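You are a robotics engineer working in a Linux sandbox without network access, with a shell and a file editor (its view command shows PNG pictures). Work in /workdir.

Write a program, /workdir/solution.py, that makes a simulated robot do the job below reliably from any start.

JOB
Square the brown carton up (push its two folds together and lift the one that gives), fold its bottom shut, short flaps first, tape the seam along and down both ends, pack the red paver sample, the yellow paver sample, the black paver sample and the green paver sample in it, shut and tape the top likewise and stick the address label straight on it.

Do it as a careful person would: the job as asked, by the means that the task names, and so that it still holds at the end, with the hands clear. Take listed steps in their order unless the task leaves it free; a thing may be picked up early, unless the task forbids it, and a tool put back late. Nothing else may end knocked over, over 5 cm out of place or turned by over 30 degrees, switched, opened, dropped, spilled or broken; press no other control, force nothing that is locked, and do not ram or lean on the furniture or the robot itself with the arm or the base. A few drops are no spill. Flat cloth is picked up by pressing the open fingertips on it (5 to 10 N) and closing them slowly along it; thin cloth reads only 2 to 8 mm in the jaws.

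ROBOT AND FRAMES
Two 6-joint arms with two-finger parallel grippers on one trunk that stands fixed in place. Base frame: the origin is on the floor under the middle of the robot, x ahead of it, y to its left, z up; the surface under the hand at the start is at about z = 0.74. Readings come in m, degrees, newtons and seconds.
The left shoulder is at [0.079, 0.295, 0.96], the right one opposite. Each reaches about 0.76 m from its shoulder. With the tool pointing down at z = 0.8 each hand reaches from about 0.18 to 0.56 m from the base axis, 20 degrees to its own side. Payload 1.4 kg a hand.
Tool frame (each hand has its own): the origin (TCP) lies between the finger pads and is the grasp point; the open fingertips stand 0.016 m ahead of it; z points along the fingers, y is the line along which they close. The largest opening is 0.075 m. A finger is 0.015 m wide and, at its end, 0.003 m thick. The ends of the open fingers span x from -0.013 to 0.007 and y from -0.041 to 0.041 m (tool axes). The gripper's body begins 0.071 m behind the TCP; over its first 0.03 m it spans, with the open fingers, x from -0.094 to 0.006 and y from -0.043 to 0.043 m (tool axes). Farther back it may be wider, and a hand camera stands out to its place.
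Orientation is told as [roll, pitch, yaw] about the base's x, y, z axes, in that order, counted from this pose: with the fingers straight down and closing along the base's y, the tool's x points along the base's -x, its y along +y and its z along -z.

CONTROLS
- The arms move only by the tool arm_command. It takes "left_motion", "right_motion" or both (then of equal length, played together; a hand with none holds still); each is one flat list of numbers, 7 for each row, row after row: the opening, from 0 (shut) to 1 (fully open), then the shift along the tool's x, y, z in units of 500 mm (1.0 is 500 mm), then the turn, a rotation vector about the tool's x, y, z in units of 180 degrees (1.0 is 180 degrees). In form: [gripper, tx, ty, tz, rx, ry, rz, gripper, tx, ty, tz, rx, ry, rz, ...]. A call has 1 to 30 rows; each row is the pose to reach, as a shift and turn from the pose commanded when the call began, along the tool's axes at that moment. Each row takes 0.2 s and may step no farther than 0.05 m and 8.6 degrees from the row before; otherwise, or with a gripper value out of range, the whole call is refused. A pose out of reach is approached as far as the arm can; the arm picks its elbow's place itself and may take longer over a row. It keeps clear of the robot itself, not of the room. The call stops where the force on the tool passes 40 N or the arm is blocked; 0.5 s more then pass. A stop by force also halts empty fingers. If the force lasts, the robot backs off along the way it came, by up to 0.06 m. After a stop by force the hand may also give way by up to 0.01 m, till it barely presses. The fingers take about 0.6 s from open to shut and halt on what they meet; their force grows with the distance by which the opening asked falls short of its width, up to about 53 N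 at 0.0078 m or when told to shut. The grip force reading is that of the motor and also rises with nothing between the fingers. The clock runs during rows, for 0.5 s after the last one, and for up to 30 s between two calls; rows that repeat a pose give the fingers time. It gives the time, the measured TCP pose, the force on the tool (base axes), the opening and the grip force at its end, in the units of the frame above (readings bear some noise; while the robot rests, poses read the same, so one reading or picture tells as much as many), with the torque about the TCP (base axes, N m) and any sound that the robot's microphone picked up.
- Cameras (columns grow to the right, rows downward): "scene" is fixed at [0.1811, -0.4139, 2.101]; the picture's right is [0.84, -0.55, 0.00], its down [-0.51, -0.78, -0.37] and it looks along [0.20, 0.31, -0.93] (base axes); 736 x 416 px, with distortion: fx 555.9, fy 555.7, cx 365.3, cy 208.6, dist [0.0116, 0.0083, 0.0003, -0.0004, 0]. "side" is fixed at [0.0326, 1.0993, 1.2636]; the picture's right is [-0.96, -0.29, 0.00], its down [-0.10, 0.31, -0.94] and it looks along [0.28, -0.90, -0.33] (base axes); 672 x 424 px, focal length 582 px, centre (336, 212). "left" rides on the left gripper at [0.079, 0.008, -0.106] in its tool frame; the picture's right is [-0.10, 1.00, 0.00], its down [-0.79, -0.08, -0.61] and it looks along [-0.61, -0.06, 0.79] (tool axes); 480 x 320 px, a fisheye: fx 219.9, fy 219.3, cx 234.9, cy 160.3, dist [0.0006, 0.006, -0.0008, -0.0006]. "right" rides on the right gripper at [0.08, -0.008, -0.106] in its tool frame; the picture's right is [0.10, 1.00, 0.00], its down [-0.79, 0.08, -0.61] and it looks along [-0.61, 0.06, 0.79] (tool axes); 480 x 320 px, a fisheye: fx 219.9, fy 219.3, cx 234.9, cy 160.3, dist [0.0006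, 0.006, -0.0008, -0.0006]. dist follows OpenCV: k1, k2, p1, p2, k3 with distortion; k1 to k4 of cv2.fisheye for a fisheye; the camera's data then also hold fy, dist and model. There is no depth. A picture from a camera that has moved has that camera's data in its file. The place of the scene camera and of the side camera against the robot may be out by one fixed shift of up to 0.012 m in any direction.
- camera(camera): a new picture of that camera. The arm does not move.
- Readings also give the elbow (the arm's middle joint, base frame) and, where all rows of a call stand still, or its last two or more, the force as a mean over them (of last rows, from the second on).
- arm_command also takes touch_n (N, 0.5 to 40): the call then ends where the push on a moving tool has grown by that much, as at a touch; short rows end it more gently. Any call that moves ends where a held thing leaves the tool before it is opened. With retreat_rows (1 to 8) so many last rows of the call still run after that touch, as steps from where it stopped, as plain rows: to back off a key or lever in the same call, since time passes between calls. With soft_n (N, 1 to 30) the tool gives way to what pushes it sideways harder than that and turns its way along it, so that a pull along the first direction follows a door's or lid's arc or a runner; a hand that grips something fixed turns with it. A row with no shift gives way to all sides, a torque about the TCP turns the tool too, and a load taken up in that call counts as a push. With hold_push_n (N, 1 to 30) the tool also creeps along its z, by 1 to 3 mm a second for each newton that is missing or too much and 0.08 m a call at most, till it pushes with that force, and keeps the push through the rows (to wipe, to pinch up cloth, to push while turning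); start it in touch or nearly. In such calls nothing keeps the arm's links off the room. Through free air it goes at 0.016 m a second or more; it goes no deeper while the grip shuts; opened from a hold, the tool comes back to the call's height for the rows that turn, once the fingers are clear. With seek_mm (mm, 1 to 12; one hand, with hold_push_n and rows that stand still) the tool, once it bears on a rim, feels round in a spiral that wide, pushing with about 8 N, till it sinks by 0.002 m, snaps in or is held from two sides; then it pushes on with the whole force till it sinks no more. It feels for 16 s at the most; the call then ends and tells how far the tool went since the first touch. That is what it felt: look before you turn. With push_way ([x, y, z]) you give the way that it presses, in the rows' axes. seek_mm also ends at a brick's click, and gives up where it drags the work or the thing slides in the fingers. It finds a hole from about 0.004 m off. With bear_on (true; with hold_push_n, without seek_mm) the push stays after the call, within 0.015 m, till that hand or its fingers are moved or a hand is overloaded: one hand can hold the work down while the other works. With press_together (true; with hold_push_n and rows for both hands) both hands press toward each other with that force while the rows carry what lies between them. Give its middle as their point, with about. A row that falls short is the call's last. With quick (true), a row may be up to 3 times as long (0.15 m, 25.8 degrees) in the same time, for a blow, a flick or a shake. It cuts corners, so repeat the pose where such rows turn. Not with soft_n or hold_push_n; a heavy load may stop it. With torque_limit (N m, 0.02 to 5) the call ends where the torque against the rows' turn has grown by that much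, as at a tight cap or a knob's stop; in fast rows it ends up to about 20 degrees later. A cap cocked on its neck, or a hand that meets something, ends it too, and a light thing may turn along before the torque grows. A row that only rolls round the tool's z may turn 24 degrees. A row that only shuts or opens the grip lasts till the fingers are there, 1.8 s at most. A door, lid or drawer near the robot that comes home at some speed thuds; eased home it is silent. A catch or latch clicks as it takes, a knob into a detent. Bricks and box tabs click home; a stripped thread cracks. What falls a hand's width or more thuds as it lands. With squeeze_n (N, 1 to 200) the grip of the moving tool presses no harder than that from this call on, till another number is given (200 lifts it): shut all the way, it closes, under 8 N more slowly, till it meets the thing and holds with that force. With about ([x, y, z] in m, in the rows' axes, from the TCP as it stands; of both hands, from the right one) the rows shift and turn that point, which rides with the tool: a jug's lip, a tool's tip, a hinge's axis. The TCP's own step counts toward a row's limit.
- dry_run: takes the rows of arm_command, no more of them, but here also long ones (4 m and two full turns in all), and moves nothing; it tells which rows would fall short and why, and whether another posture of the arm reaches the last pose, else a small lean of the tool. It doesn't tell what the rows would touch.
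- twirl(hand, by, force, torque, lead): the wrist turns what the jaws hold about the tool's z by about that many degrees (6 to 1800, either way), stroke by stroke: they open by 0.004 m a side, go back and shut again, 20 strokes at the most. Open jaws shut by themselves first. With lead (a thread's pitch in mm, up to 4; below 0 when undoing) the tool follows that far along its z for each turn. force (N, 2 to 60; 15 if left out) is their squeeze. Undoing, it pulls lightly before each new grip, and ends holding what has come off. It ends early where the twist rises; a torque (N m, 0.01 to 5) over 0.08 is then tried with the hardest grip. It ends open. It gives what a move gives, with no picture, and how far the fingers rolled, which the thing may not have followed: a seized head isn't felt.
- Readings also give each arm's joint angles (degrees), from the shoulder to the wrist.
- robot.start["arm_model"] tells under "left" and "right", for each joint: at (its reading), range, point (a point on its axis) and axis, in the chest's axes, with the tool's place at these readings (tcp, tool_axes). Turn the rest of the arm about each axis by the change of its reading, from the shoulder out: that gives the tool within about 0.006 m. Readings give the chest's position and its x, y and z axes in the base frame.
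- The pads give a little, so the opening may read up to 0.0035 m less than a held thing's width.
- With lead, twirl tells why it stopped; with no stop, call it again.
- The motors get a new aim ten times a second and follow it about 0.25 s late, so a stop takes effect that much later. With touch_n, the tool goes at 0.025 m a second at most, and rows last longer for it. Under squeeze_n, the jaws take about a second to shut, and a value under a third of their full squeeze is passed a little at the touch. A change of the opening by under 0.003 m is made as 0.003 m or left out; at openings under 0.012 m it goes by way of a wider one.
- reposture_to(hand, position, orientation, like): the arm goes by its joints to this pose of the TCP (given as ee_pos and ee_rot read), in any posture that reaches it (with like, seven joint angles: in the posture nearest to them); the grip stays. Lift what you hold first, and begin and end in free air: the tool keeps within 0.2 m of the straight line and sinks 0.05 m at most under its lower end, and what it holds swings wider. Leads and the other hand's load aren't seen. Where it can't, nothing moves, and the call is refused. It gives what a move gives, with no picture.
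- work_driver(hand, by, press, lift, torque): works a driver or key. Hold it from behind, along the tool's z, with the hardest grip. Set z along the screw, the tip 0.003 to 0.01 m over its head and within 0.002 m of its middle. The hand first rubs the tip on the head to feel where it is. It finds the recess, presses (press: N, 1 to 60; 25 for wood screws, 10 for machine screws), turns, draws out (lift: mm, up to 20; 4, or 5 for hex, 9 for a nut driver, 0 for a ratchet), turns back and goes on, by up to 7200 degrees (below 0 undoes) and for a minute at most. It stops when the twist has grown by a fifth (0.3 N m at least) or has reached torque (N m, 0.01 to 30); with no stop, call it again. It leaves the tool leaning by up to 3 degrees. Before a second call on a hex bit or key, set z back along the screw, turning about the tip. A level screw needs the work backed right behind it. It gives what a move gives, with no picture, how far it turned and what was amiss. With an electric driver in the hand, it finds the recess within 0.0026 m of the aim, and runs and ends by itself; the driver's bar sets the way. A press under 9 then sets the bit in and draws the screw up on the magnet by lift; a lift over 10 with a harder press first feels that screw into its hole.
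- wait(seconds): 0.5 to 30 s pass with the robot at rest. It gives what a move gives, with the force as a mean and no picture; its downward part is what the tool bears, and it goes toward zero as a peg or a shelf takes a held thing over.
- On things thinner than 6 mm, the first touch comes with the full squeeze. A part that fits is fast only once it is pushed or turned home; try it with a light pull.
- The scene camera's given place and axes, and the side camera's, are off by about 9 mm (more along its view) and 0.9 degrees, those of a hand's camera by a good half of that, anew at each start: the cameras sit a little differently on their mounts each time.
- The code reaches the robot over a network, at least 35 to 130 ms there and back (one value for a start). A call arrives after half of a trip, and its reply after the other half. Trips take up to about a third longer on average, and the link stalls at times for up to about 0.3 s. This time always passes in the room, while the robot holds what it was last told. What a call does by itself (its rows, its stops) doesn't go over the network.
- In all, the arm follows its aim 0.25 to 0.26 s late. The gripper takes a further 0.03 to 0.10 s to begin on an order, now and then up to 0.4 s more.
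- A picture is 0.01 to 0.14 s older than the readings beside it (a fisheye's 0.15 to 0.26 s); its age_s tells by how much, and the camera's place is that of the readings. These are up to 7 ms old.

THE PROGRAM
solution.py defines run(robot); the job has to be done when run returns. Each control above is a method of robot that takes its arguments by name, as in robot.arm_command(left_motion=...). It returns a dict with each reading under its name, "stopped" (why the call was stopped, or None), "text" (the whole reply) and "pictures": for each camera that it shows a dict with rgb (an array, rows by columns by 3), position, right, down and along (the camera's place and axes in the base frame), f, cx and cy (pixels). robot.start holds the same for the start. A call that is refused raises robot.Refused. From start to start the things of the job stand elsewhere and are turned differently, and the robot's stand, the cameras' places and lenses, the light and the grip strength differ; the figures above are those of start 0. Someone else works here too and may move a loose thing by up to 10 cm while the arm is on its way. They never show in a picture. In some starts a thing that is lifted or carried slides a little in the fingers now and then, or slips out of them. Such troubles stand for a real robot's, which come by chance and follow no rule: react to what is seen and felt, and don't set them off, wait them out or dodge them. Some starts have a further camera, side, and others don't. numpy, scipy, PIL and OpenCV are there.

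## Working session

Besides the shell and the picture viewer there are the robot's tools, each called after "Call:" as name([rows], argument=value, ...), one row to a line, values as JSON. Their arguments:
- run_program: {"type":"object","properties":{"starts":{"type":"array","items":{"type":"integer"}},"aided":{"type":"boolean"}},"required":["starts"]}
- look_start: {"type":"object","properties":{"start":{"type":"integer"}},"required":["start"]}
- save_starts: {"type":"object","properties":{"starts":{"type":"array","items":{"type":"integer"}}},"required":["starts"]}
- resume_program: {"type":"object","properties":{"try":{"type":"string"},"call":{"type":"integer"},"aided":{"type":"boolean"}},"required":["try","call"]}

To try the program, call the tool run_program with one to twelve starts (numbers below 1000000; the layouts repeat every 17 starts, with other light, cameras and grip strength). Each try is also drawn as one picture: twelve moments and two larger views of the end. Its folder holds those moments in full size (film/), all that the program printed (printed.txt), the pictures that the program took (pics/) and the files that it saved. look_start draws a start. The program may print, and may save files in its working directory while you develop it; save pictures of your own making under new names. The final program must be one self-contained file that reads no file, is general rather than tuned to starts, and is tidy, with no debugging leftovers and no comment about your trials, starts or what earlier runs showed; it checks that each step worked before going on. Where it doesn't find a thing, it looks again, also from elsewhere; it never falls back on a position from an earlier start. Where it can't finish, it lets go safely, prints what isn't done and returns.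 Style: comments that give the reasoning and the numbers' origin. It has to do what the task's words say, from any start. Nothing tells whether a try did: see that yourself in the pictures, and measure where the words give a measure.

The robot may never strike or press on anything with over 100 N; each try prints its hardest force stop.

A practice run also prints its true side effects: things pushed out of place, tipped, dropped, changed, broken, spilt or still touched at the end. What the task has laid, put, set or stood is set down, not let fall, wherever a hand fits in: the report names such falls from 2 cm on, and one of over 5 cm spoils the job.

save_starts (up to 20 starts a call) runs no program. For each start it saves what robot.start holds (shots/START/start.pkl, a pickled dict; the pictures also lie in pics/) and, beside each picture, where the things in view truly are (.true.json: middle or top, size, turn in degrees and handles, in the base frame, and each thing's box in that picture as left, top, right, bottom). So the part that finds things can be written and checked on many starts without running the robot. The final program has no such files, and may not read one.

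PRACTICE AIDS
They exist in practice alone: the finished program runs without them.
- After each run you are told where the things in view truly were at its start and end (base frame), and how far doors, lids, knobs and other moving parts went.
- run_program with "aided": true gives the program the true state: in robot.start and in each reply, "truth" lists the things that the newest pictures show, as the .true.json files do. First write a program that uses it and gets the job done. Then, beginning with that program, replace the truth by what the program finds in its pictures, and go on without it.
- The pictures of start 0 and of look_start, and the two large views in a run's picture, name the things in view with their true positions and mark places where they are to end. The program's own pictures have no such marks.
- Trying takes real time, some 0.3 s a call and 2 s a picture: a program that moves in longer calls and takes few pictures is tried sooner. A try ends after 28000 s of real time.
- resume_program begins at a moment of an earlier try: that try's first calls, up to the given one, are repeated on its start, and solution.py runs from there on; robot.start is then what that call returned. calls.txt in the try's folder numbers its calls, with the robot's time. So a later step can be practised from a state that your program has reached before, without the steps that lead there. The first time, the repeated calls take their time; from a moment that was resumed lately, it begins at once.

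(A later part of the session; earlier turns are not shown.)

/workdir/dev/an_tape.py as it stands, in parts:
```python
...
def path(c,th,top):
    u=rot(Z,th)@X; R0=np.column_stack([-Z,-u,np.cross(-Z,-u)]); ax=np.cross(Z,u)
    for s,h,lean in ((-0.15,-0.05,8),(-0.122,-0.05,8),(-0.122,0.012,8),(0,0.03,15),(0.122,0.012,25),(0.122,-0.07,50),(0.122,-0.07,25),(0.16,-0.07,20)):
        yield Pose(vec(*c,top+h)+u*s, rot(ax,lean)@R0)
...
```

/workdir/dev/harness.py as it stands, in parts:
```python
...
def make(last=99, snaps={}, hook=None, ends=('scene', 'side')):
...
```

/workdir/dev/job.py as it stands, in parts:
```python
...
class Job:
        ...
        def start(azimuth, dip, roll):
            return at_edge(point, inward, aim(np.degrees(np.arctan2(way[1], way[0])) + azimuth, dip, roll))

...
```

View /workdir/v/a.png

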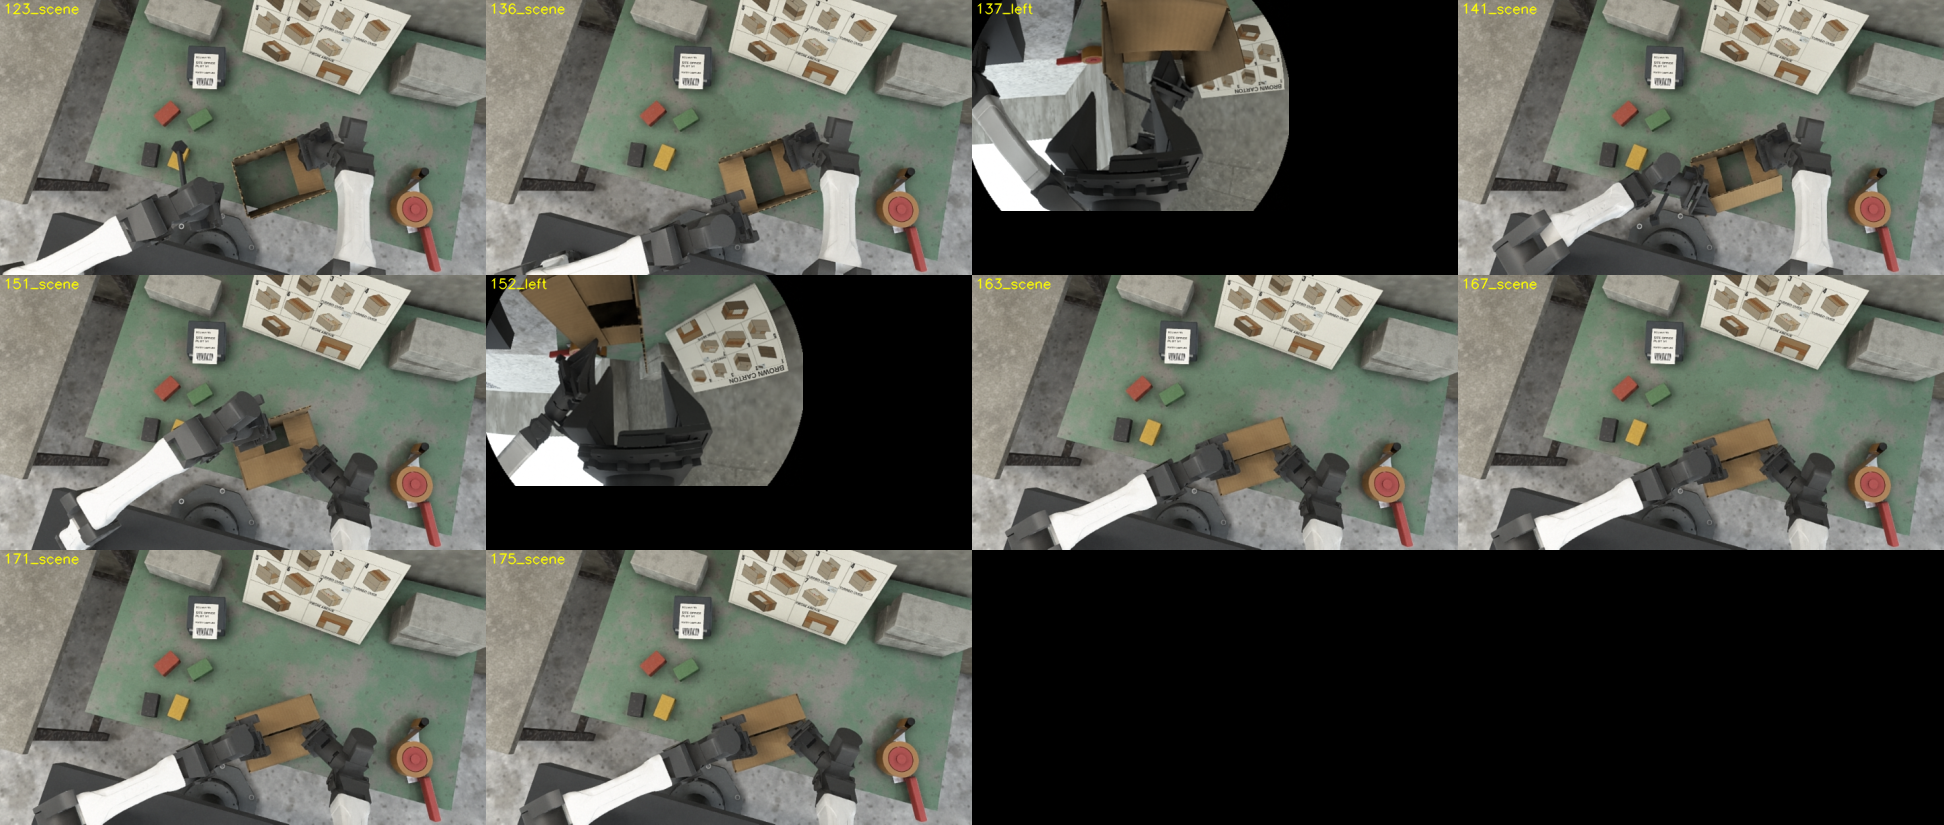

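View /workdir/v/b.png

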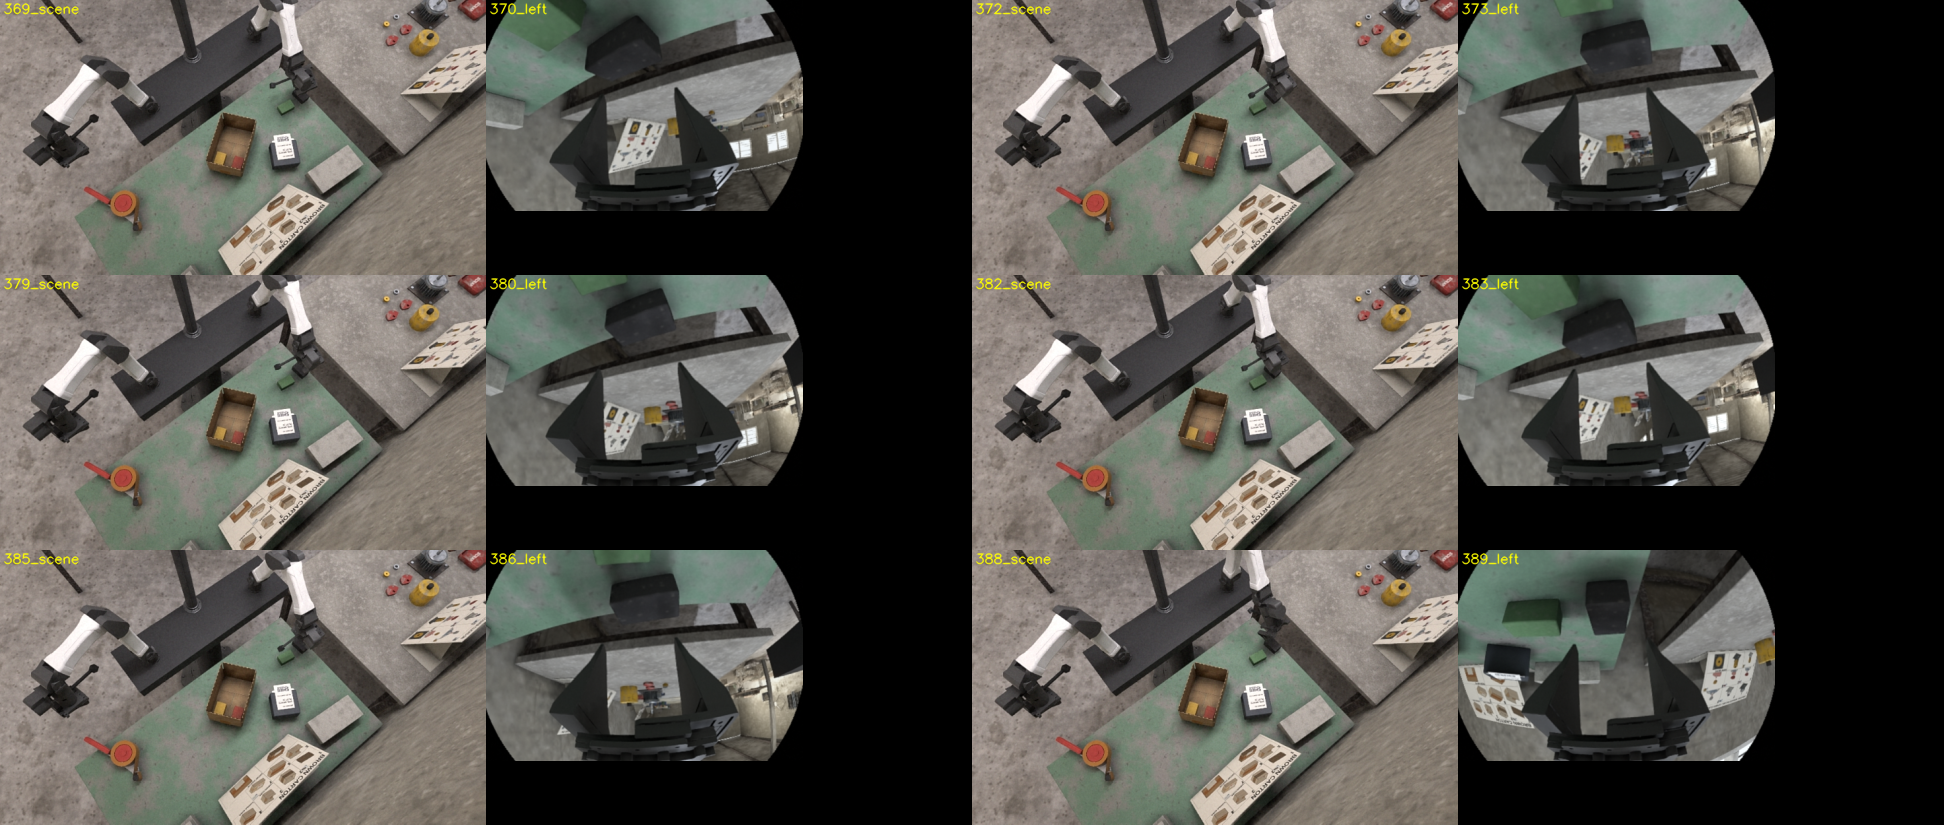

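```bash
cd /workdir && cat dev/see.py
```

```text
from flaps import *
from collections import namedtuple
from scipy.optimize import minimize

# ======== Finding things: a known shape is laid over the pixels of its colour ========

# Lowest and highest log_colour of each kind of surface, lit or shaded. They count from the table's green, which takes out the camera's cast.
COLOURS = {'card': ((-1.6, -0.24, 0.28), (0.5, 0.02, 1.4)), 'red': ((-1.3, -0.9, 0.34), (0.4, -0.24, 1.6)),
           'yellow': ((-0.8, 0.02, 0.5), (0.7, 0.4, 1.6)), 'green': ((-0.9, 0.07, -0.15), (0.4, 0.4, 0.3)),
           'black': ((-1.7, -0.3, -0.07), (-0.17, -0.09, 0.2)), 'white': ((0.35, -0.3, -0.25), (2, 0, 0.25)),
           'table': ((-0.75, -0.22, -0.13), (0.35, 0.07, 0.25))}
BLEND = vec(0.12, 0.05, 0.1)        # the limits are soft by about the pictures' grain


def likeness(picture, kind):
    low, high = (np.float32(v) for v in COLOURS[kind])
    inside = (np.minimum(picture.colour - low, high - picture.colour) / np.float32(BLEND)).min(-1)
    return np.clip(inside + 0.5, 0, 1)


def evidence(picture, kind):
    """+1 where a pixel speaks for a thing of that kind, -1 where against it, 0 where an arm is in the way.
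    Tape, label and pavers may cover the card, so only the table speaks against that."""
    own = likeness(picture, kind)
    against = np.minimum(likeness(picture, 'table'), 1 - own) if kind == 'card' else 1 - own
    return (own - against) * picture.free


def table_green(pictures):
    """The colour of the table's paint as one camera shows it: the greener half of the bare table."""
    grid, found = Grid(0.004), []
    for p in pictures:
        C = blur(log_colour(p.sample(p.rgb, grid.points(TABLE))), 1.0)
        C = C[table_mask(C) & (np.linalg.norm(grid.xy - p.pose.p[:2], axis=-1) < 1.6 * (p.pose.p[2] - TABLE))]
        found.append(C[C[:, 1] >= np.median(C[:, 1])] if len(C) else C)
    return np.median(np.concatenate(found), 0)


def prepare(picture, green, balls):
    """Give a picture its colours, counted from the table's, and mark the pixels that the arms (balls) leave free."""
    C = log_colour(picture.rgb) - np.float32(green)
    S = blur(C, 2.0)
    table = (np.abs(S[..., 1]) < 0.04) & (np.abs(S[..., 2]) < 0.07)
    if picture.fisheye and table.mean() > 0.03:     # the hand cameras set their exposure anew for each picture
        C[..., 0] -= np.percentile(S[..., 0][table], 55)
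    near = np.linalg.norm(balls[:, None, :3] - balls[:, :3], axis=-1) < 0.05
    balls = ((balls[:, None] + balls) / 2)[np.triu(near)]       # a ball between any two neighbours fills the gaps
    local = picture.pose.inv() @ balls[:, :3]
    free = np.ones(C.shape[:2], np.uint8)
    for (u, v), r, d, z in zip(picture.lens(local), balls[:, 3], np.linalg.norm(local, axis=1), local[:, 2]):
        if z > 0.25 * d and d > r + 0.03:
            cv2.circle(free, (int(u), int(v)), int(picture.f[0] * (r + 0.004 + 0.006 * d) / d * 1.1), 0, -1)
    if picture.fisheye:     # the lens darkens toward its rim
        v, u = np.indices(free.shape)
        free[np.hypot(u - picture.c[0], v - picture.c[1]) > 1.03 * picture.f[0]] = 0
    picture.colour, picture.free = C, free.astype(np.float32)
    return picture


class Window:
    """A picture's evidence as a plain pinhole camera at its place sees it, aimed at a ball of the room; a pixel there is step wide."""

    def __init__(self, picture, kind, centre, radius, step):
        z = centre - picture.pose.p
        d = np.linalg.norm(z)
        x = unit(np.cross(picture.pose.R[:, 1], z))
        self.pose, self.f = Pose(picture.pose.p, np.column_stack([x, np.cross(z / d, x), z / d])), d / step
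        self.half = int(self.f * min(radius / np.sqrt(max(d * d - radius * radius, 1e-6)), 1.5))
        v, u = np.indices((2 * self.half + 1,) * 2) - self.half
        self.image = picture.sample(evidence(picture, kind), self.pose @ np.stack([u, v, 0 * u + self.f], -1))

    def cover(self, parts):
        mask = np.zeros(self.image.shape, np.uint8)
        for part in parts:
            P = (part - self.pose.p) @ self.pose.R
            uv = (P[:, :2] / np.maximum(P[:, 2:], 0.01) * self.f + self.half) * 16
            cv2.fillConvexPoly(mask, cv2.convexHull(uv.astype(np.int32)), 1, shift=4)
        return mask > 0


Fit = namedtuple('Fit', 'pose values share area')


def fit(pictures, kind, shape, guess, extra=()):
    """The pose on the table, within about 0.03 m of the guess, at which shape(*values) best covers the pixels of its kind.
    extra holds the guess and the spread of each value, in degrees. share tells how much of the visible thing has its colour."""
    parts = shape(*(e[0] for e in extra))
    points = np.concatenate(parts)
    centre = (points.min(0) + points.max(0)) / 2
    size = np.linalg.norm(points - centre, axis=1).max()
    step = 0.0005 + size / 200
    windows = [Window(p, kind, guess @ centre, size + 0.03, step) for p in pictures]
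    scale = vec(0.01, 0.01, np.degrees(0.01 / size), *(e[1] for e in extra))

    def place(z):
        x = z * scale
        return guess @ Pose().turned(Z, x[2], centre).shifted(x[0], x[1], 0), x[3:] + [e[0] for e in extra]

    def covered(z):
        T, values = place(z)
        there = [T @ p for p in (shape(*values) if extra else parts)]
        return np.concatenate([w.image[w.cover(there)] for w in windows])

    def cost(z):
        """What the pictures leave open stays near the guess: a step of one scale costs as much as a strip 1 mm wide along the thing."""
        return np.hypot(z, 0.3).sum() * size * 0.001 / step ** 2 - covered(z).sum()
    z = np.zeros(len(scale))
    for wide in (1.5, 0.5):
        z = minimize(cost, z, method='Nelder-Mead', options=dict(initial_simplex=np.r_[[z], z + wide * np.eye(len(z))], xatol=0.03, fatol=1e9)).x
    w = covered(z)
    seen = max(np.abs(w).sum(), 0.2 * len(w) / len(windows), 1)     # a thing of which less than a fifth shows is not seen
    return Fit(*place(z), w[w > 0].sum() / seen, w.sum() * step ** 2)


def search(pictures, kind, parts, turns, allowed, skip=()):
    """The best place for a thing: where the outline of its top has its colour inside and not around it.
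    allowed(xy) tells the places to be considered; skip lists blocks that it cannot be in."""
    grid = Grid(0.004, (0.12, 0.85))
    P = grid.points(TABLE + max(p[:, 2].max() for p in parts))
    total, weight = 0, 0.3
    for p in pictures:
        steep = np.float32(np.linalg.norm(P[..., :2] - p.pose.p[:2], axis=-1) < 1.2 * (p.pose.p[2] - P[0, 0, 2]))
        total, weight = total + p.sample(evidence(p, kind), P) * steep, weight + p.sample(p.free, P) * steep
    seen = np.float32(total / weight)
    for T, half in skip:
        seen[(np.abs((P - T.p) @ T.R)[..., :2] < half[:2]).all(-1)] = -0.3
    n = int(max(np.linalg.norm(p[:, :2], axis=1).max() for p in parts) / grid.step) + 5
    peaks, barred = [], ~allowed(grid.xy)
    for yaw in turns:
        inside = np.zeros((2 * n + 1,) * 2, np.uint8)
        for p in parts:
            cv2.fillConvexPoly(inside, cv2.convexHull(np.int32(np.round((p @ rot(Z, yaw).T)[:, 1::-1] / grid.step)) + n), 1)
        ring = np.float32(dilate(inside, 4) & ~dilate(inside, 1))
        score = cv2.filter2D(seen, -1, inside / np.float32(inside.sum()) - 0.6 * ring / ring.sum(), borderType=cv2.BORDER_CONSTANT) - 9 * barred
        peaks.append((score.max(), *grid.xy[np.unravel_index(score.argmax(), score.shape)], yaw))
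    return on_table(*max(peaks)[1:])


def table_limits(scene):
    """x of the table's near edge (the first row of the map that is largely green), x of the white board behind the work,
    and y of the table's left edge (the first column that shows next to no green)."""
    grid = Grid(0.004, (0.12, 0.9), (-0.45, 0.52))
    P, x, y = grid.points(TABLE), grid.xy[:, 0, 0], grid.xy[0, :, 1]
    greenness = blur(scene.colour, 1.0)[..., 1]
    green = scene.sample(np.float32(greenness > -0.08), P)[:, y < 0.3].mean(1)
    white = scene.sample(likeness(scene, 'white') * scene.free, P)[:, y < -0.03].mean(1)
    edge = x[np.argmax(green > 0.25)]
    other = scene.sample(np.float32(greenness <= -0.08) * scene.free, P)[(x > edge) & (x < edge + 0.4)].mean(0)
    return edge, np.r_[x[(white > 0.15) & (x > edge + 0.35)], edge + 0.5].min(), np.r_[y[(other > 0.9) & (y > 0.3)], 0.5].min()
```

```bash
cd /workdir && cat dev/dry.py; cat dev/d_push3.py; cat dev/harness.py | head -120
```

```text
"""Offline run of the whole job on the known layouts with a perfect robot and perfect sight."""
import sys, pickle, time, traceback; sys.path.insert(0, '/workdir/dev')
import job, dbg
from job import *
from fake import Fake
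LAY = pickle.load(open('/workdir/dev/layouts.pkl', 'rb'))
GUESS = {9: (0.24, 0.72), 13: (0.24, 0.72), 14: (0.31, 0.78), 15: (0.21, 0.68), 16: (0.25, 0.72)}
class Pic:
    free = np.ones((2, 2), np.float32); colour = np.zeros((2, 2, 3), np.float32)
    def sample(self, im, P): return np.zeros(P.shape[:-1])
class Bot(Fake):
    def reply(self, **kw):
        r = super().reply(**kw)
        for s in self.T:
            if self.w[s] < 1e-6 and getattr(self, 'job', None):
                f = sys._getframe(1); name = None
                while f:
                    if f.f_code.co_name == 'take' and f.f_locals['arm'].side == s: name = f.f_locals['name']
                    f = f.f_back
                a = getattr(self.job.rig, s); name = name or (a in self.job.held and self.job.held[a][0])
                if name: r[s + '_grip_width'] = 0.022 if name == 'gun' else 0.045
        return r
    def sync(self): pass
    def arm_command(self, **kw):
        self.rig = None; r = super().arm_command(**kw); r['heard'] = 'rip snap'; return r
def nocarry(a, Q, fixed):
    C, r = body_balls(a, Q); n = len(hand_balls(0))
    g = np.where((r < 0.01) | ((np.arange(len(r)) >= n) & (r < 0.04)), 1, C[..., 2] - TABLE + 0.01 - r).min()
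    return min(g, *((from_block(C, T, h) - r).min() for T, h in fixed))
t8 = np.linspace(0, 1, 8)[:, None]
def links(a, q):
    T, P, A = a.kin.frames(q); p = [P[2], P[3], P[4], T @ vec(-0.044, 0, -0.07), T.p]
    return np.array([a + t8 * (b - a) for a, b in zip(p, p[1:])])
OK = np.array([[148, 142, 140, 133], [142, 138, 131, 131], [140, 131, 115, 92], [133, 131, 92, 45]]) / 1000
def guard(a, b): return (np.linalg.norm(a[:, None, :, None] - b[None, :, None], axis=-1).min((2, 3)) - OK).min()
def watch(j, bot):
    rig, move = j.rig, j.rig.move; bot.seen = []
    def spy(paths, *a, **kw):
        r = move(paths, *a, **kw)
        f = sys._getframe(1)
        while f and (not f.f_code.co_filename.endswith('job.py') or f.f_code.co_name in ('travel', 'park', 'release', 'roll')): f = f.f_back
        if f and hasattr(j, 'wall'):
            fixed = j.blocks('box', 'carton', 'gun', *PAVERS, *['label'] * (f.f_code.co_name == 'stick_label')) + [PLATFORM]
            n = max(map(len, paths.values())); idx = sorted({*range(0, n, 2), n - 1})
            Q = {a: np.array([a.joints_for(paths[a][min(i, len(paths[a]) - 1)] if a in paths else a.goal) for i in idx]) for a in rig.arms}
            B = [body_balls(a, Q[a]) for a in rig.arms]
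            gap = min(between(*[np.c_[C[i], r] for C, r in B]) for i in range(len(idx)))
            if len(paths) == 2 or 1: gap = min(gap, 0.012 + min(guard(*[links(a, Q[a][i]) for a in rig.arms]) for i in range(len(idx))))
            bot.seen.append((f'{f.f_code.co_name}:{f.f_lineno}', {a.side: int(a.kin.room(Q[a]).min()) for a in paths}, gap, bot.t, min(nocarry(a, Q[a], fixed) for a in paths)))
        for a in rig.arms: a.q = a.joints_for(a.goal)
        return r
    rig.move = spy
class Dry(Job):
    def look(self, *a): return [Pic()]
    def find(self, name, *a):
        return True
    def see_tube(self, F, corner, *a): return F, corner
    def see_box(self, flaps, *a, corner=None): return corner or 0
    def survey(self):
        T, lim = LAY[self.lay]; self.edge, self.wall = lim or GUESS[self.lay]; self.end = 0.38; p = list(PAVERS)
        self.at['gun'] = on_table(0.53, -0.57, 10).along(0.1415, -0.051, 0)
        for t in T:
            x, y = t['centre'][:2]
            if t['name'] == 'paver sample': self.at[p.pop(0)] = on_table(x, y, t['yaw'] + 90)
            if t['name'] == 'address label': self.at['label'] = on_table(x, y, t['yaw'] + 90)
            if t['name'] == 'brown carton': self.at['carton'] = on_table(x, y, t['yaw'])
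            if t['name'] == 'red tape gun': self.at['gun'] = on_table(x, y, t['yaw']).along(0.1415, -0.051, 0)
        self.rig.park()
job.fit = lambda pictures, kind, shape, guess, extra=(), **k: Fit(guess, [e[0] for e in extra], 1, 1)
def dry(lay, verbose=True):
    bot = Bot(pickle.load(open('/workdir/shots/9/start.pkl', 'rb'))); j = Dry(bot); j.lay = lay; bot.job, bot.rig = j, j.rig; t0 = time.time(); err = ''; watch(j, bot)
    try:
        for name, step in j.steps(): step()
    except Failed as e: err = 'FAILED %s %s: %s' % (name, [f'{f.name}:{f.lineno}' for f in traceback.extract_tb(e.__traceback__) if f.filename.endswith('job.py')], e)
    except Exception: err = traceback.format_exc()[-700:]
    f = lambda T: '(%.2f %.2f %.0f)' % (*T.p[:2], yaw_of(T))
    bad = {}
    for n, m, gap, t, g in bot.seen:
        for k, v, lim in [(s[0], v, 10) for s, v in m.items()] + [('gap', int(gap * 1000), 20), ('fix', int(g * 1000), 10)]:
            if v < lim: bad[n + k] = min(v, bad.get(n + k, 99))
    print(lay, f(j.spot), f(j.flat_spot), hasattr(j, 'gun_spot') and f(j.gun_spot), 't', round(bot.t), 'cpu', round(time.time() - t0), 'puts', sum(l[0].startswith('put') for l in bot.seen) // 4, 'nudges', sum(l[0].startswith('nudge') for l in bot.seen), 'slides', sum(l[0].startswith('slide') for l in bot.seen), ' '.join(f'{k}={v}' for k, v in bad.items()), err, flush=True)
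    return bot, j
if __name__ == '__main__':
    for lay in map(int, sys.argv[1:]): dry(lay)
import sys, pickle, re, glob; sys.path.insert(0, '/workdir/dev')
from job import *
for d in sorted(glob.glob('/workdir/runs/083_*')):
    j = pickle.load(open(d + '/ck_02.pkl', 'rb'))[1]
    lines = open(d + '/log.txt').read().split('STEP 2')[1].split('pop:')[0].split('\n'); k = 0; plan = None
    for l in lines:
        m = re.search(r'SEE carton True \(([-\d.]+) ([-\d.]+) (-?\d+)\)', l)
        if m:
            F = on_table(*map(float, m.groups()))
            if plan: print(' ok')
            j.at['carton'] = F; plan = j.plan_pushes(j.blocks('carton'), 0.025 * k); k += 1
            if plan:
                a, T, shift, end = plan[0]; way = unit(shift); G = a.give(T) * 1000; side = np.cross(Z, way)
                print(d[-3:], a.side[0], 'len %.0f' % (np.linalg.norm(shift) * 1000), 'z.way %.2f dip %.0f' % (T.R[:, 2] @ way, np.degrees(np.arcsin(-T.R[2, 2]))), 'xz %.2f' % T.R[2, 0], 'ratio %.2f' % (G[2] @ way / G[2, 2]), *['K.way: %.2f %.2f down %.2f' % (f @ way, f @ side, -f[2]) for f in (np.linalg.solve(a.give(E) * 1000, way) for E in (T, T.shifted(shift)))], end='')
        if 'STOP' in l and plan: print(' STOP', re.search(r'row \d+', l).group(0), end='')
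"""Practice harness: logs, extra pictures, checkpoints."""
import sys, glob, os
os.environ.setdefault('OMP_NUM_THREADS', '1')
sys.path.insert(0, '/workdir/dev')
import job, core, see
from job import *
from dbg import *
from xh import body
cv2.setNumThreads(1)
HELP = ('look', 'travel', 'park', 'release', 'roll', 'look', 'views', 'carrying', '<lambda>', '<listcomp>', 'place_hands')
def where():
    f = sys._getframe(1)
    while f and (not f.f_code.co_filename.endswith('job.py') or f.f_code.co_name in HELP): f = f.f_back
    return f'{f.f_code.co_name}:{f.f_lineno}' if f else '?'
def xyz(T): return '(%.3f %.3f %.0f)' % (*T.p[:2], yaw_of(T))
def true_pose(name, near):
    T = S['truth'] or []
    key = dict(label='address label', carton='brown carton', gun='red tape gun').get(name, 'paver sample')
    c = [t for t in T if t['name'] == key]
    if not c: return None
    t = min(c, key=lambda t: np.linalg.norm(np.array(t['centre'][:2]) - near.p[:2]))
    P = on_table(*t['centre'][:2], t['yaw'] + 90 * (name not in ('gun', 'carton')))
    return (P.along(0.1415, -0.051, 0) if name == 'gun' else P), t.get('tilt'), t['centre'][2]
J = dict(snaps={}, job=None)
_move, _spot, _box, _fit = Rig.move, Job.spot_in, Job.see_box, job.fit
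def move(rig, paths, *a, **kw):
    j, w = J['job'], where(); heard = len(rig.heard)
    try: stop = _move(rig, paths, *a, **kw)
    except Failed as e: say(w, 'EXC', e); raise
    B = j.box or Pose()
    txt = [f"{a.side[0]} e{(B.R.T @ (a.at.p - a.goal.p) * 1000).round().astype(int)} F{(B.R.T @ a.force).round().astype(int)} w{a.width * 1000:.1f}" + (f" lag{a.cmd.gap(a.motor)[0] * 1000:.0f}" if a.cmd.gap(a.motor)[0] > 0.04 else '') for a in rig.arms if a in paths or np.abs(getattr(a.goal, 'bears', (0 * Z,))[0]).max() > 0]
    if not w.startswith('survey'): say(w, *txt, 'STOP ' + stop[:90] if stop else '', rig.heard[heard:][:60])
    for key, cams in J['snaps'].items():
        if w.startswith(key): look(j, w.replace(':', ''), *cams)
    return stop
def look(j, tag, *cams):
    cams = [c for c in cams or ('side',) if c != 'side' or 'side' in J['cams']] or ['scene']
    snap(j.rig, tag, *cams)
    b = body()
    say('  snap', tag, b and xyz(b)[:-1] + ' z%.0f)' % (1000 * thing('brown carton left wall')['centre'][2]), angles())
def spot_in(j, pictures, name):
    ok = _spot(j, pictures, name)
    t = name in j.at and true_pose(name, j.at[name])
    say('  SEE', name, ok, name in j.at and xyz(j.at[name]), t and ('err', ((j.at[name].p - t[0].p)[:2] * 1000).round().astype(int), round(wrap(yaw_of(j.at[name]) - yaw_of(t[0]), 180)), 'tilt', t[1]), 'share %.2f' % J['share'])
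    return ok
def fit_(pictures, kind, shape, guess, extra=(), **kw):
    r = _fit(pictures, kind, shape, guess, extra, **kw); J['share'] = r[2]
    if kind == 'white' and where().startswith('label'): say('  LABEL', xyz(J['job'].box.inv() @ r[0]), 'share %.2f' % r[2], thing('address label'))
    if extra:
        b = body(); c = thing('brown carton')
        say('  FIT', where(), 'guess', xyz(guess), 'got', xyz(r[0]), np.round(r[1]), 'share %.2f' % r[2], 'true', b and xyz(b), c and (c['centre'], c['yaw'], c['tilt']), 'wall', wall()[0], angles())
    return r
Rig.move, Job.spot_in, job.fit = move, spot_in, fit_
def plan_of(j):
    out = []
    for name, step in j.steps():
        out += [(name + ' short', j.fold_short_flaps), (name + ' long', j.fold_long_flaps)] if step == j.shut else [(name, step)]
    return out
def make(last=99, snaps={}, hook=None, ends=('scene', 'side')):
    @guarded
    def run(robot):
        J['snaps'], first = snaps, 0
        if robot.start.get('time_s', 0) > 0:
            key = np.r_[robot.start['time_s'], robot.start['left_ee_pos'], robot.start['right_ee_pos']]
            found = min(glob.glob('/workdir/runs/*/ck_*.key'), key=lambda f: np.abs(np.loadtxt(f) - key).max())
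            run_, name = found.split('/')[-2], found.split('/')[-1][3:-4]
            j = restore(run_, name, robot); first = int(name); J['cams'] = j.cams; say('resumed', found, np.abs(np.loadtxt(found) - key).max())
        else:
            j = S['obj'] = Job(robot); j.cams = J['cams'] = list(robot.start['pictures'])
        J['job'] = j
        for a in j.rig.arms: a.unsure = getattr(a, 'unsure', False)
        for k, v in vars(Job(robot)).items(): vars(j).setdefault(k, v)
        if hook: hook(j)
        for i, (name, step) in list(enumerate(plan_of(j)))[first:last + 1]:
            say('=== STEP', i, name)
            try: step()
            except Exception as e:
                print('FAILED', i, name, [f'{f.name}:{f.lineno}' for f in traceback.extract_tb(e.__traceback__) if f.filename.endswith('job.py')], repr(e)[:120])
                say(traceback.format_exc()[-500:]); look(j, 'fail', 'scene', 'side', 'left', 'right'); checkpoint('crash', j)
                return
            if name.startswith('tape') and J.get('legs'):
                L = j.rig.left; L.opening = 1
                try: j.travel(L, j.box @ tip_at((-0.17, 0, j.H + 0.04), aim(0, 55))); look(j, 'leg%02d' % i, 'left'); j.park(L)
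                except Failed as e: say('no leg view', e)
            if i: look(j, 'end%02d' % i, *ends)
            r = j.rig.call('wait', seconds=0.5)
            checkpoint('%02d' % (i + 1), j); np.savetxt('ck_%02d.key' % (i + 1), np.r_[r['time_s'], r['left_ee_pos'], r['right_ee_pos']])
        print('done to', last)
    return run
```

```bash
cd /workdir && cp solution.py dev/sol_v2.py && mkdir -p dev/old10 && cp dev/{kin,cam,reg,core,shape,plan,flaps,see,job}.py dev/old10/ && cat > solution.py <<'E'
import sys; sys.path.insert(0,'/workdir/dev'); import harness; harness.J['legs']=False
def run(robot):
    far = abs(robot.start['pictures']['scene']['position'][0]) 
    return harness.make(last=5, snaps={'take_over': ('side',), 'fold_far': ('side',)}, ends=('scene',))(robot)
E
cat dev/core.py
```

```text
import re
from contextlib import suppress
from math import ceil
from reg import *

# ======== The soft arms ========

# Joint angles with the hand turned out to its own side, clear of the work and of the scene camera's view of it.
PARK = vec(-75, 5, 90, 70, 90, 0)
# Postures in which each hand's camera sees the table from 0.2 m or more; they spread every joint widely, so that each zero shows.
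SURVEY = {'left': [(-45, 12, 124, 49, 53, 52), (1, 39, 83, 58, 50, 63), (9, -11, 144, 18, 77, 111),
                   (38, 5, 118, 35, 115, 50), (27, 22, 91, 52, 109, 26), (19, 42, 51, 81, 119, 41),
                   (26, 12, 130, -9, 110, -83), (13, 34, 70, 73, 65, -105), (4, 44, 67, 78, 55, -88)],
          'right': [(-47, 17, 116, 41, 49, 42), (0, 7, 128, 36, 51, 86), (36, 19, 78, 82, 117, 49),
                    (24, 25, 73, 62, 104, 33), (12, 33, 63, 71, 59, -37), (41, 0, 136, 21, 124, -109),
                    (20, 0, 141, -2, 95, -107), (0, 35, 70, 71, 60, -112), (-20, 34, 81, 80, 75, -102)]}
# Measured properties of this make of arm, joint by joint from the shoulder.
STIFF = vec(80, 80, 80, 10, 10, 10)                 # the motors' stiffness, N m / rad; at the fingertip 0.1 to 0.2 N / mm across the fingers, 1 along them
DRAG = vec(0.35, 0.7, 0.8, 1.4, 1.2, 1.3)           # degrees by which friction holds a joint behind its command
FLEX = vec(0, 0.05, 0.05, 0.27, 0.1, 0.1)           # degrees per N m by which a link yields unseen by its motor
PLAY = vec(0.16, 0.07, 0.07, 0.07, 0.07, 0.07)      # degrees of backlash
# The middle of the shut fingers' end, in the tool's frame.
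TIP = vec(-0.003, 0, 0.014)
# The open right hand's two fingertips and its fingers' two outer corners, in the tool's frame.
MARKS = np.array([(3.5, -40.1, 15.1), (3.5, 40.1, 15.1), (3.3, -62.3, -70.8), (4.0, 63.4, -63.2)]) / 1000


class Failed(Exception):
    """A step cannot be done."""


class Upset(Failed):
    """A thing has slipped out of the fingers, or lies where they cannot take it."""


def weight_torque(kin, q):
    """The joints' torques from the links' own weight (estimated, in kg)."""
    T, P, A = kin.frames(q)
    tau = np.zeros(6)
    for j, mass, centre in ((1, 1.2, (P[1] + P[2]) / 2), (2, 0.9, (P[2] + P[3]) / 2), (3, 0.45, (P[3] + P[4]) / 2),
                            (4, 0.4, P[4]), (5, 0.7, T @ vec(-0.044, 0, -0.09))):
        d = centre - P[:j + 1]
        tau[:j + 1] += 9.81 * mass * (A[:j + 1, 1] * d[:, 0] - A[:j + 1, 0] * d[:, 1])
    return tau


def pushing(T, force, point):
    """The pose T, at which the hand is to push with that force (base axes) at that point (tool frame).
    There is no force sensor, but the joints are springs: a push is commanded as the deflection that it causes."""
    T = relaxed(T)
    T.bears = (-np.asarray(force, float), point)
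    return T


def relaxed(T):
    """The same pose without its push."""
    return Pose(T.p, T.R)


def rows_between(a, b, v, w, least=1):
    """Rows of 0.2 s from a to b, at up to v m/s, w degrees/s and 3 N of change in the push."""
    d, angle = a.gap(b)
    fa, fb = getattr(a, 'bears', None), getattr(b, 'bears', None)
    point = (fb or fa or (0, 0 * Z))[1]
    fa, fb = (f[0] if f else 0 * Z for f in (fa, fb))
    n = max(int(max(d / (v * 0.2), angle / (w * 0.2), np.linalg.norm(fb - fa) / 3)) + 1, least)
    return [pushing(a.toward(b, t), -fa - t * (fb - fa), point) for t in np.arange(1, n + 1) / n]


def through(start, poses, v=0.2, w=35):
    out = []
    for T in poses:
        out += rows_between(out[-1] if out else start, T, v, w)
    return out


class Arm:
    """One arm. goal and at are true poses (wanted, and reached); cmd and motor are poses as the motors know them (commanded, and read)."""

    def __init__(self, side, reading):
        self.side, self.kin = side, Kinematics(side)
        self.offset, self.base, self.mount = np.zeros(6), Pose(), None      # joint zeros, base and camera mount: see calibrate
        self.opening = 1.0
        self.load, self.carried = (0.0, 0 * Z), np.zeros((0, 4))            # the held thing's mass and centre, and its shape as balls
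        self.bias, self.lead = np.zeros(6), np.zeros(6)                     # added to the joints' commands: see Rig.trim and motor_rows
        self.read(reading)
        self.cmd, self.first, self.unsure = self.motor, self.q, True
        self.goal = self.at

    def read(self, r):
        s = self.side
        if s + '_ee_pos' in r:
            self.motor, self.width = Pose(r[s + '_ee_pos'], rpy_to_R(r[s + '_ee_rot'])), r[s + '_grip_width']
            # The angles come rounded to 0.1 degrees, and so does the pose: their mean is the finer. The third reading belongs to no joint.
            q, rough = self.kin.inverse(self.motor), np.delete(r[s + '_joint angles'], 2)
            self.q = rough if q is None or np.abs(q - rough).max() > 0.3 else (q + rough) / 2

    def load_torque(self, q, push=None):
        T, P, A = self.kin.frames(q)
        tau = np.zeros(6)
        for force, point in ((-9.81 * self.load[0] * Z, self.load[1]), push or (0 * Z, 0 * Z)):
            tau += (np.cross(T @ point - P, force) * A).sum(1)
        return tau

    def bend(self, q):
        """True joint angles less the read ones."""
        return self.offset + FLEX * (weight_torque(self.kin, q) + self.load_torque(q))

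    def pose_of(self, q):
        return self.base @ self.kin.forward(q + self.bend(q))

    @property
    def at(self):
        return self.pose_of(self.q)

    @property
    def miss(self):
        return self.at.gap(self.goal)[0]

    def joints_for(self, T):
        q = self.kin.inverse(self.base.inv() @ T)
        return None if q is None else q - self.bend(q)

    def reach(self, T):
        q = self.joints_for(T)
        if q is None:
            raise Failed('the %s hand cannot reach its place' % self.side)
        return q

    def give(self, T):
        """Compliance matrix (m / N) of the soft joints at the fingertip."""
        tool, P, A = self.kin.frames(self.kin.inverse(self.base.inv() @ T))
        J = np.cross(A, tool @ TIP - P)
        return J.T / STIFF @ J

    def swing(self, T, start=None):
        """Rows to T that are straight in the joints' angles, at up to 0.04 m and 7 degrees each."""
        q0, q1 = self.reach(start or self.goal), self.reach(T)
        P = [self.pose_of(q) for q in np.linspace(q0, q1, 9)]
        d, angle = np.max([a.gap(b) for a, b in zip(P, P[1:])], 0) * 8
        return [self.pose_of(q) for q in np.linspace(q0, q1, int(max(d / 0.04, angle / 7)) + 2)[1:]]

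    def motor_rows(self, path, rest):
        """Poses to command so that the hand truly follows the path: each joint leads by its friction and by what load and push deflect it."""
        last = self.joints_for(self.goal)
        rows = []
        for T in path + [path[-1]] * rest:
            q = self.reach(T)
            if last is not None:
                self.lead = np.clip(self.lead + 3 * (q - last), -DRAG, DRAG)
            if rest and len(rows) == len(path) + rest - 1:
                self.lead = np.zeros(6)
            last = q
            q = q + self.lead + self.bias - np.degrees(self.load_torque(q, getattr(T, 'bears', None)) / STIFF)
            low = np.maximum(self.kin.LOW + 0.3, (-999, -999, 17, -999, -999, -999))      # the elbow must not go over its dead point
            rows.append(self.kin.forward(np.clip(q, low, self.kin.HIGH - 0.3)))
        return rows


class Rig:
    """Both arms and the cameras. The robot takes moves relative to its last command, so that command is kept track of here."""

    def __init__(self, robot):
        self.robot = robot
        self.left, self.right = Arm('left', robot.start), Arm('right', robot.start)
        self.arms = (self.left, self.right)
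        self.scene_pose = None
        self.heard = ''

    def other(self, arm):
        return self.left if arm is self.right else self.right

    def call(self, name, **arguments):
        reply = getattr(self.robot, name)(**arguments)
        self.heard += str(reply.get('heard') or '')
        for a in self.arms:
            a.read(reply)
        return reply

    def send(self, rows):
        """Play motor poses within arm_command's limits (30 rows a call, 0.05 m and 8.6 degrees a row); returns the reason of a stop."""
        while True:
            fine = {a: [a.cmd] for a in rows}
            for row in zip(*rows.values()):
                d, angle = np.max([p[-1].gap(T) for p, T in zip(fine.values(), row)], 0)
                k = int(max(d / 0.048, angle / 8.3)) + 1
                for p, T in zip(fine.values(), row):
                    p += [p[-1].toward(T, j / k) for j in range(1, k + 1)]
            total = len(p) - 1
            size = ceil(total / ceil(total / 30))
            motion = {}
            for a, p in fine.items():
                D = [a.cmd.inv() @ T for T in p[1:size + 1]]
                motion[a.side + '_motion'] = [float(x) for T in D for x in (a.opening, *(T.p / 0.5), *(rotvec(T.R) / np.pi))]
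            reply = self.call('arm_command', **motion)
            stop, short = reply['stopped'], re.search(r'(left|right) hand out of reach.*?row (\d+).*?short by ([\d.]+) m', reply['text'])
            if short and not stop:      # such a row is the call's last, and its command ends somewhere on its way
                row = int(short.group(2))
                for a, p in fine.items():
                    left_over = float(short.group(3)) / (p[row].gap(p[row - 1])[0] + 1e-6) * (a.side == short.group(1))
                    a.cmd, a.goal, a.lead, a.unsure = p[row].toward(p[row - 1], min(left_over, 1)), a.at, np.zeros(6), True
                return short.group(0)
            if not stop:
                for a, p in fine.items():
                    a.cmd = p[size]
                if size == total:
                    return None
                rows = {a: p[size + 1:] for a, p in fine.items()}
                continue
            # Any stop sets the commands of both hands to where the hands are, so an idle hand's push has to be given anew.
            row = re.search(r'row (\d+)', stop)
            row = min(int(row.group(1)), size) if row else size
            idle = {a: a.cmd for a in self.arms if a not in rows}
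            for a in self.arms:
                a.cmd, a.unsure = a.motor, True
            if 'left the tool' in stop and not any(a.load[0] for a in rows):     # a flap is meant to leave the fingers
                rows = {a: p[row:] for a, p in fine.items()}
                rows.update({a: [T] * (total + 1 - row) for a, T in idle.items()})
                continue
            for a, p in fine.items():
                if "row's line" in stop:        # the robot has backed off along the rows
                    line = [S.toward(T, t) for S, T in zip(p, p[1:row + 1]) for t in np.linspace(0, 1, 11)]
                    a.cmd = min(line, key=lambda T: np.linalg.norm(T.p - a.motor.p))
                a.goal, a.lead = a.at, np.zeros(6)
            for a, T in idle.items():
                if T.gap(a.cmd)[0] > 0.008:
                    self.send({a: [T] * 2})
                else:
                    a.goal = a.at
            return stop

    def move(self, paths, rest=2):
        """Follow true poses, one a row, and stand for rest rows at the end; returns the reason of a stop."""
        n = max(len(p) for p in paths.values())
        stop = self.send({a: a.motor_rows(list(p) + [p[-1]] * (n - len(p)), rest) for a, p in paths.items()})
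        if not stop:
            for a, p in paths.items():
                a.goal = p[-1]
        for a in paths:
            if a.load[0] and (a.width < 0.012 or 'left the tool' in (stop or '')):      # the thinnest load, the gun's handle, is 0.022 m thick
                raise Upset('the %s hand lost its load' % a.side)
        # A hard push leaves the hand so far behind its command that the robot may call it blocked and let go: press again, a little less.
        ends = {a: (p[-1], *getattr(p[-1], 'bears', (0 * Z, TIP))) for a, p in paths.items()}
        if 'blocked' in (stop or '') and any(np.linalg.norm(force) > 9 for _, force, _ in ends.values()):
            return self.move({a: through(a.goal, [pushing(T, -0.85 * force, point)]) for a, (T, force, point) in ends.items()})
        return stop

    def go(self, arm, *poses, v=0.2, w=35, rest=2):
        """Straight lines through the poses."""
        return self.move({arm: through(arm.goal, poses, v, w)}, rest)

    def both(self, *pairs, v=0.2, w=35, rest=2):
        """Both hands pass their poses, given as (left, right), at the same moments."""
        paths = {a: [a.goal] for a in self.arms}
        for pair in pairs:
            n = max(len(rows_between(p[-1], T, v, w)) for p, T in zip(paths.values(), pair))
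            for p, T in zip(paths.values(), pair):
                p += rows_between(p[-1], T, v, w, n)
        return self.move({a: p[1:] for a, p in paths.items()}, rest)

    def grip(self, arm, opening, rows=3):
        arm.opening = opening
        return self.move({arm: [arm.goal] * rows}, rest=0)

    def trim(self, *arms, tol=0.0015):
        """Take out what friction and load have left between the goal and the hand (in free air only)."""
        for _ in range(2):
            off = [a for a in arms if a.miss > tol or a.at.gap(a.goal)[1] > 1.0]
            if not off:
                return
            for a in off:
                e = a.reach(a.goal) - a.q
                a.lead = np.clip(4 * e, -DRAG, DRAG)
                a.bias += e - np.clip(e, -DRAG, DRAG)       # only what friction cannot explain is a lasting error
            self.move({a: [a.goal] * 2 for a in off})

    def resync(self, arm):
        """Where the last command is not known exactly, an absolute one (in free air) makes it known."""
        if not arm.unsure:
            return
        q = arm.reach(arm.goal) - np.degrees(arm.load_torque(arm.q) / STIFF)
        T = arm.kin.forward(q)
        with suppress(self.robot.Refused):
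            self.call('reposture_to', hand=arm.side, position=T.p.tolist(), orientation=R_to_rpy(T.R).tolist(), like=np.insert(q, 2, 0).tolist())
            arm.cmd, arm.bias, arm.lead, arm.unsure = T, np.zeros(6), np.zeros(6), False

    def look(self, camera):
        """A new picture, with its camera's calibrated pose."""
        p = Picture(self.call('camera', camera=camera)['pictures'][camera])
        for a in self.arms:
            if a.side == camera:
                p.q = a.q + PLAY * np.tanh((a.q - a.kin.inverse(a.cmd)) / 0.3)      # a joint rests at that end of its play which friction holds it to
                a.mount = a.mount or a.motor.inv() @ p.pose
                p.pose = a.pose_of(p.q) @ a.mount
        if camera == 'scene' and self.scene_pose:
            p.pose = self.scene_pose
        return p

    def park(self):
        self.move({a: a.swing(a.pose_of(PARK)) for a in self.arms})


def finger_marks(pictures):
    """Pixels of the four MARKS. The dark hand stays put in its own pictures, so it is what stays dark in nearly all of them."""
    g = np.percentile(np.array([p.rgb.max(-1) for p in pictures], np.float32), 85, axis=0)
    g = cv2.resize(g.astype(np.float32), None, fx=4, fy=4, interpolation=cv2.INTER_CUBIC)
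    body, table = np.s_[1080:1200, 760:1160], np.s_[200:400, 500:1400]      # the lower middle and the top of the enlarged picture
    n, parts = cv2.connectedComponents((g < 0.55 * np.median(g[body]) + 0.45 * np.median(g[table])).astype(np.uint8))
    hand = parts == np.bincount(parts[body].ravel(), minlength=n)[1:].argmax() + 1
    v, u = np.nonzero(hand[:1100])
    marks = []
    for side, dv, du in ((-1, 1, 0), (1, 1, 0), (-1, 0, 1), (1, 0, 1)):     # each half's topmost and outermost pixels
        half = (u - 940) * side > 0
        s = (-dv * v + du * side * u)[half]
        top = s > s.max() - 4
        marks.append((u[half][top].mean(), v[half][top].mean()))
    return (np.array(marks) + 0.5) / 4 - 0.5


def calibrate(rig, scene, shots):
    """The hands lie degrees and millimetres from where they are read, and the cameras too. So the scene camera's pose and each arm's
    joint zeros, base and camera mount are fitted such that all pictures agree on the table's specks, and each hand's camera sees its
    fingers where they are. Returns the least number of pictures that have served for an arm."""
    grid, given = Grid(), scene.pose
    mounts = {a: a.mount for a in rig.arms}
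    marks = {a: shots[a][0].local_rays(finger_marks(shots[a])) for a in rig.arms}
    # How far each unknown may be off (m, rad), after the robot's data: the scene camera; then for each arm its joints, mount and base.
    spread = np.r_[[0.009] * 3, [0.012] * 3,
                   np.tile(np.r_[0.008, 0.015, 0.015, [0.04] * 3, [0.006] * 3, [0.008] * 3, 0.012, 0.012, 0.006, 0.004, 0.006], 2)]

    def apply(z):
        x = z * spread
        for a, y in zip(rig.arms, (x[6:23], x[23:])):
            a.offset, a.mount = np.degrees(y[:6]), nudged(mounts[a], y[6:12])
            a.base = Pose().turned(X, np.degrees(y[15]), a.kin.base).turned(Y, np.degrees(y[16]) - 0.5, a.kin.base).shifted(y[12:15])
            # The hand's axes are read degrees off, its place only millimetres: so the likeliest base undoes the joints' shift.
            a.base = a.base.shifted(a.kin.forward(a.first).p - a.kin.forward(a.first + a.offset).p)
        return nudged(given, x[:6])

    def misses(z):
        S = apply(z)
        return [level_hit(a.pose_of(p.q) @ a.mount, rays) - level_hit(S, seen) for a, p, rays, seen in pairs]

    def residual(z):
        out = [m.ravel() / 0.006 for m in misses(z)]
        for a in rig.arms:
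            d = a.mount.inv() @ (MARKS if a is rig.right else MARKS[[1, 0, 3, 2]] * (1, -1, 1))
            out.append((d / np.linalg.norm(d, axis=1)[:, None] - marks[a]).ravel() / 0.002)
        return np.concatenate(out + [z])

    z = np.zeros(len(spread))
    for near in (False, True):
        scene.pose = apply(z)
        ref = texture(scene, grid)[0]
        pairs = []
        for a in rig.arms:
            for p in shots[a]:
                found = locate(p, ref, grid, a.pose_of(p.q) @ a.mount, near)
                if found and len(found[0]) >= 20:
                    pick = np.random.default_rng(0).permutation(len(found[0]))[:60]
                    pairs.append((a, p, p.local_rays(found[0][pick]), scene.local_rays(scene.project(found[1][pick]))))
        if not pairs:
            return 0
        for _ in range(3):
            z = least_squares(residual, z, max_nfev=4, loss='soft_l1', f_scale=2.0).x
            rms = np.array([np.sqrt((m ** 2).mean()) for m in misses(z)])
            if rms.max() < 0.003 or len(pairs) < 2:     # a true match agrees to about 0.001 m
                break
            pairs.pop(rms.argmax())
    rig.scene_pose = scene.pose = apply(z)
    for a in rig.arms:
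        a.goal = a.pose_of(a.kin.inverse(a.cmd))
        for p in shots[a]:
            p.pose = a.pose_of(p.q) @ a.mount
    return min(sum(p[0] is a for p in pairs) for a in rig.arms)
```

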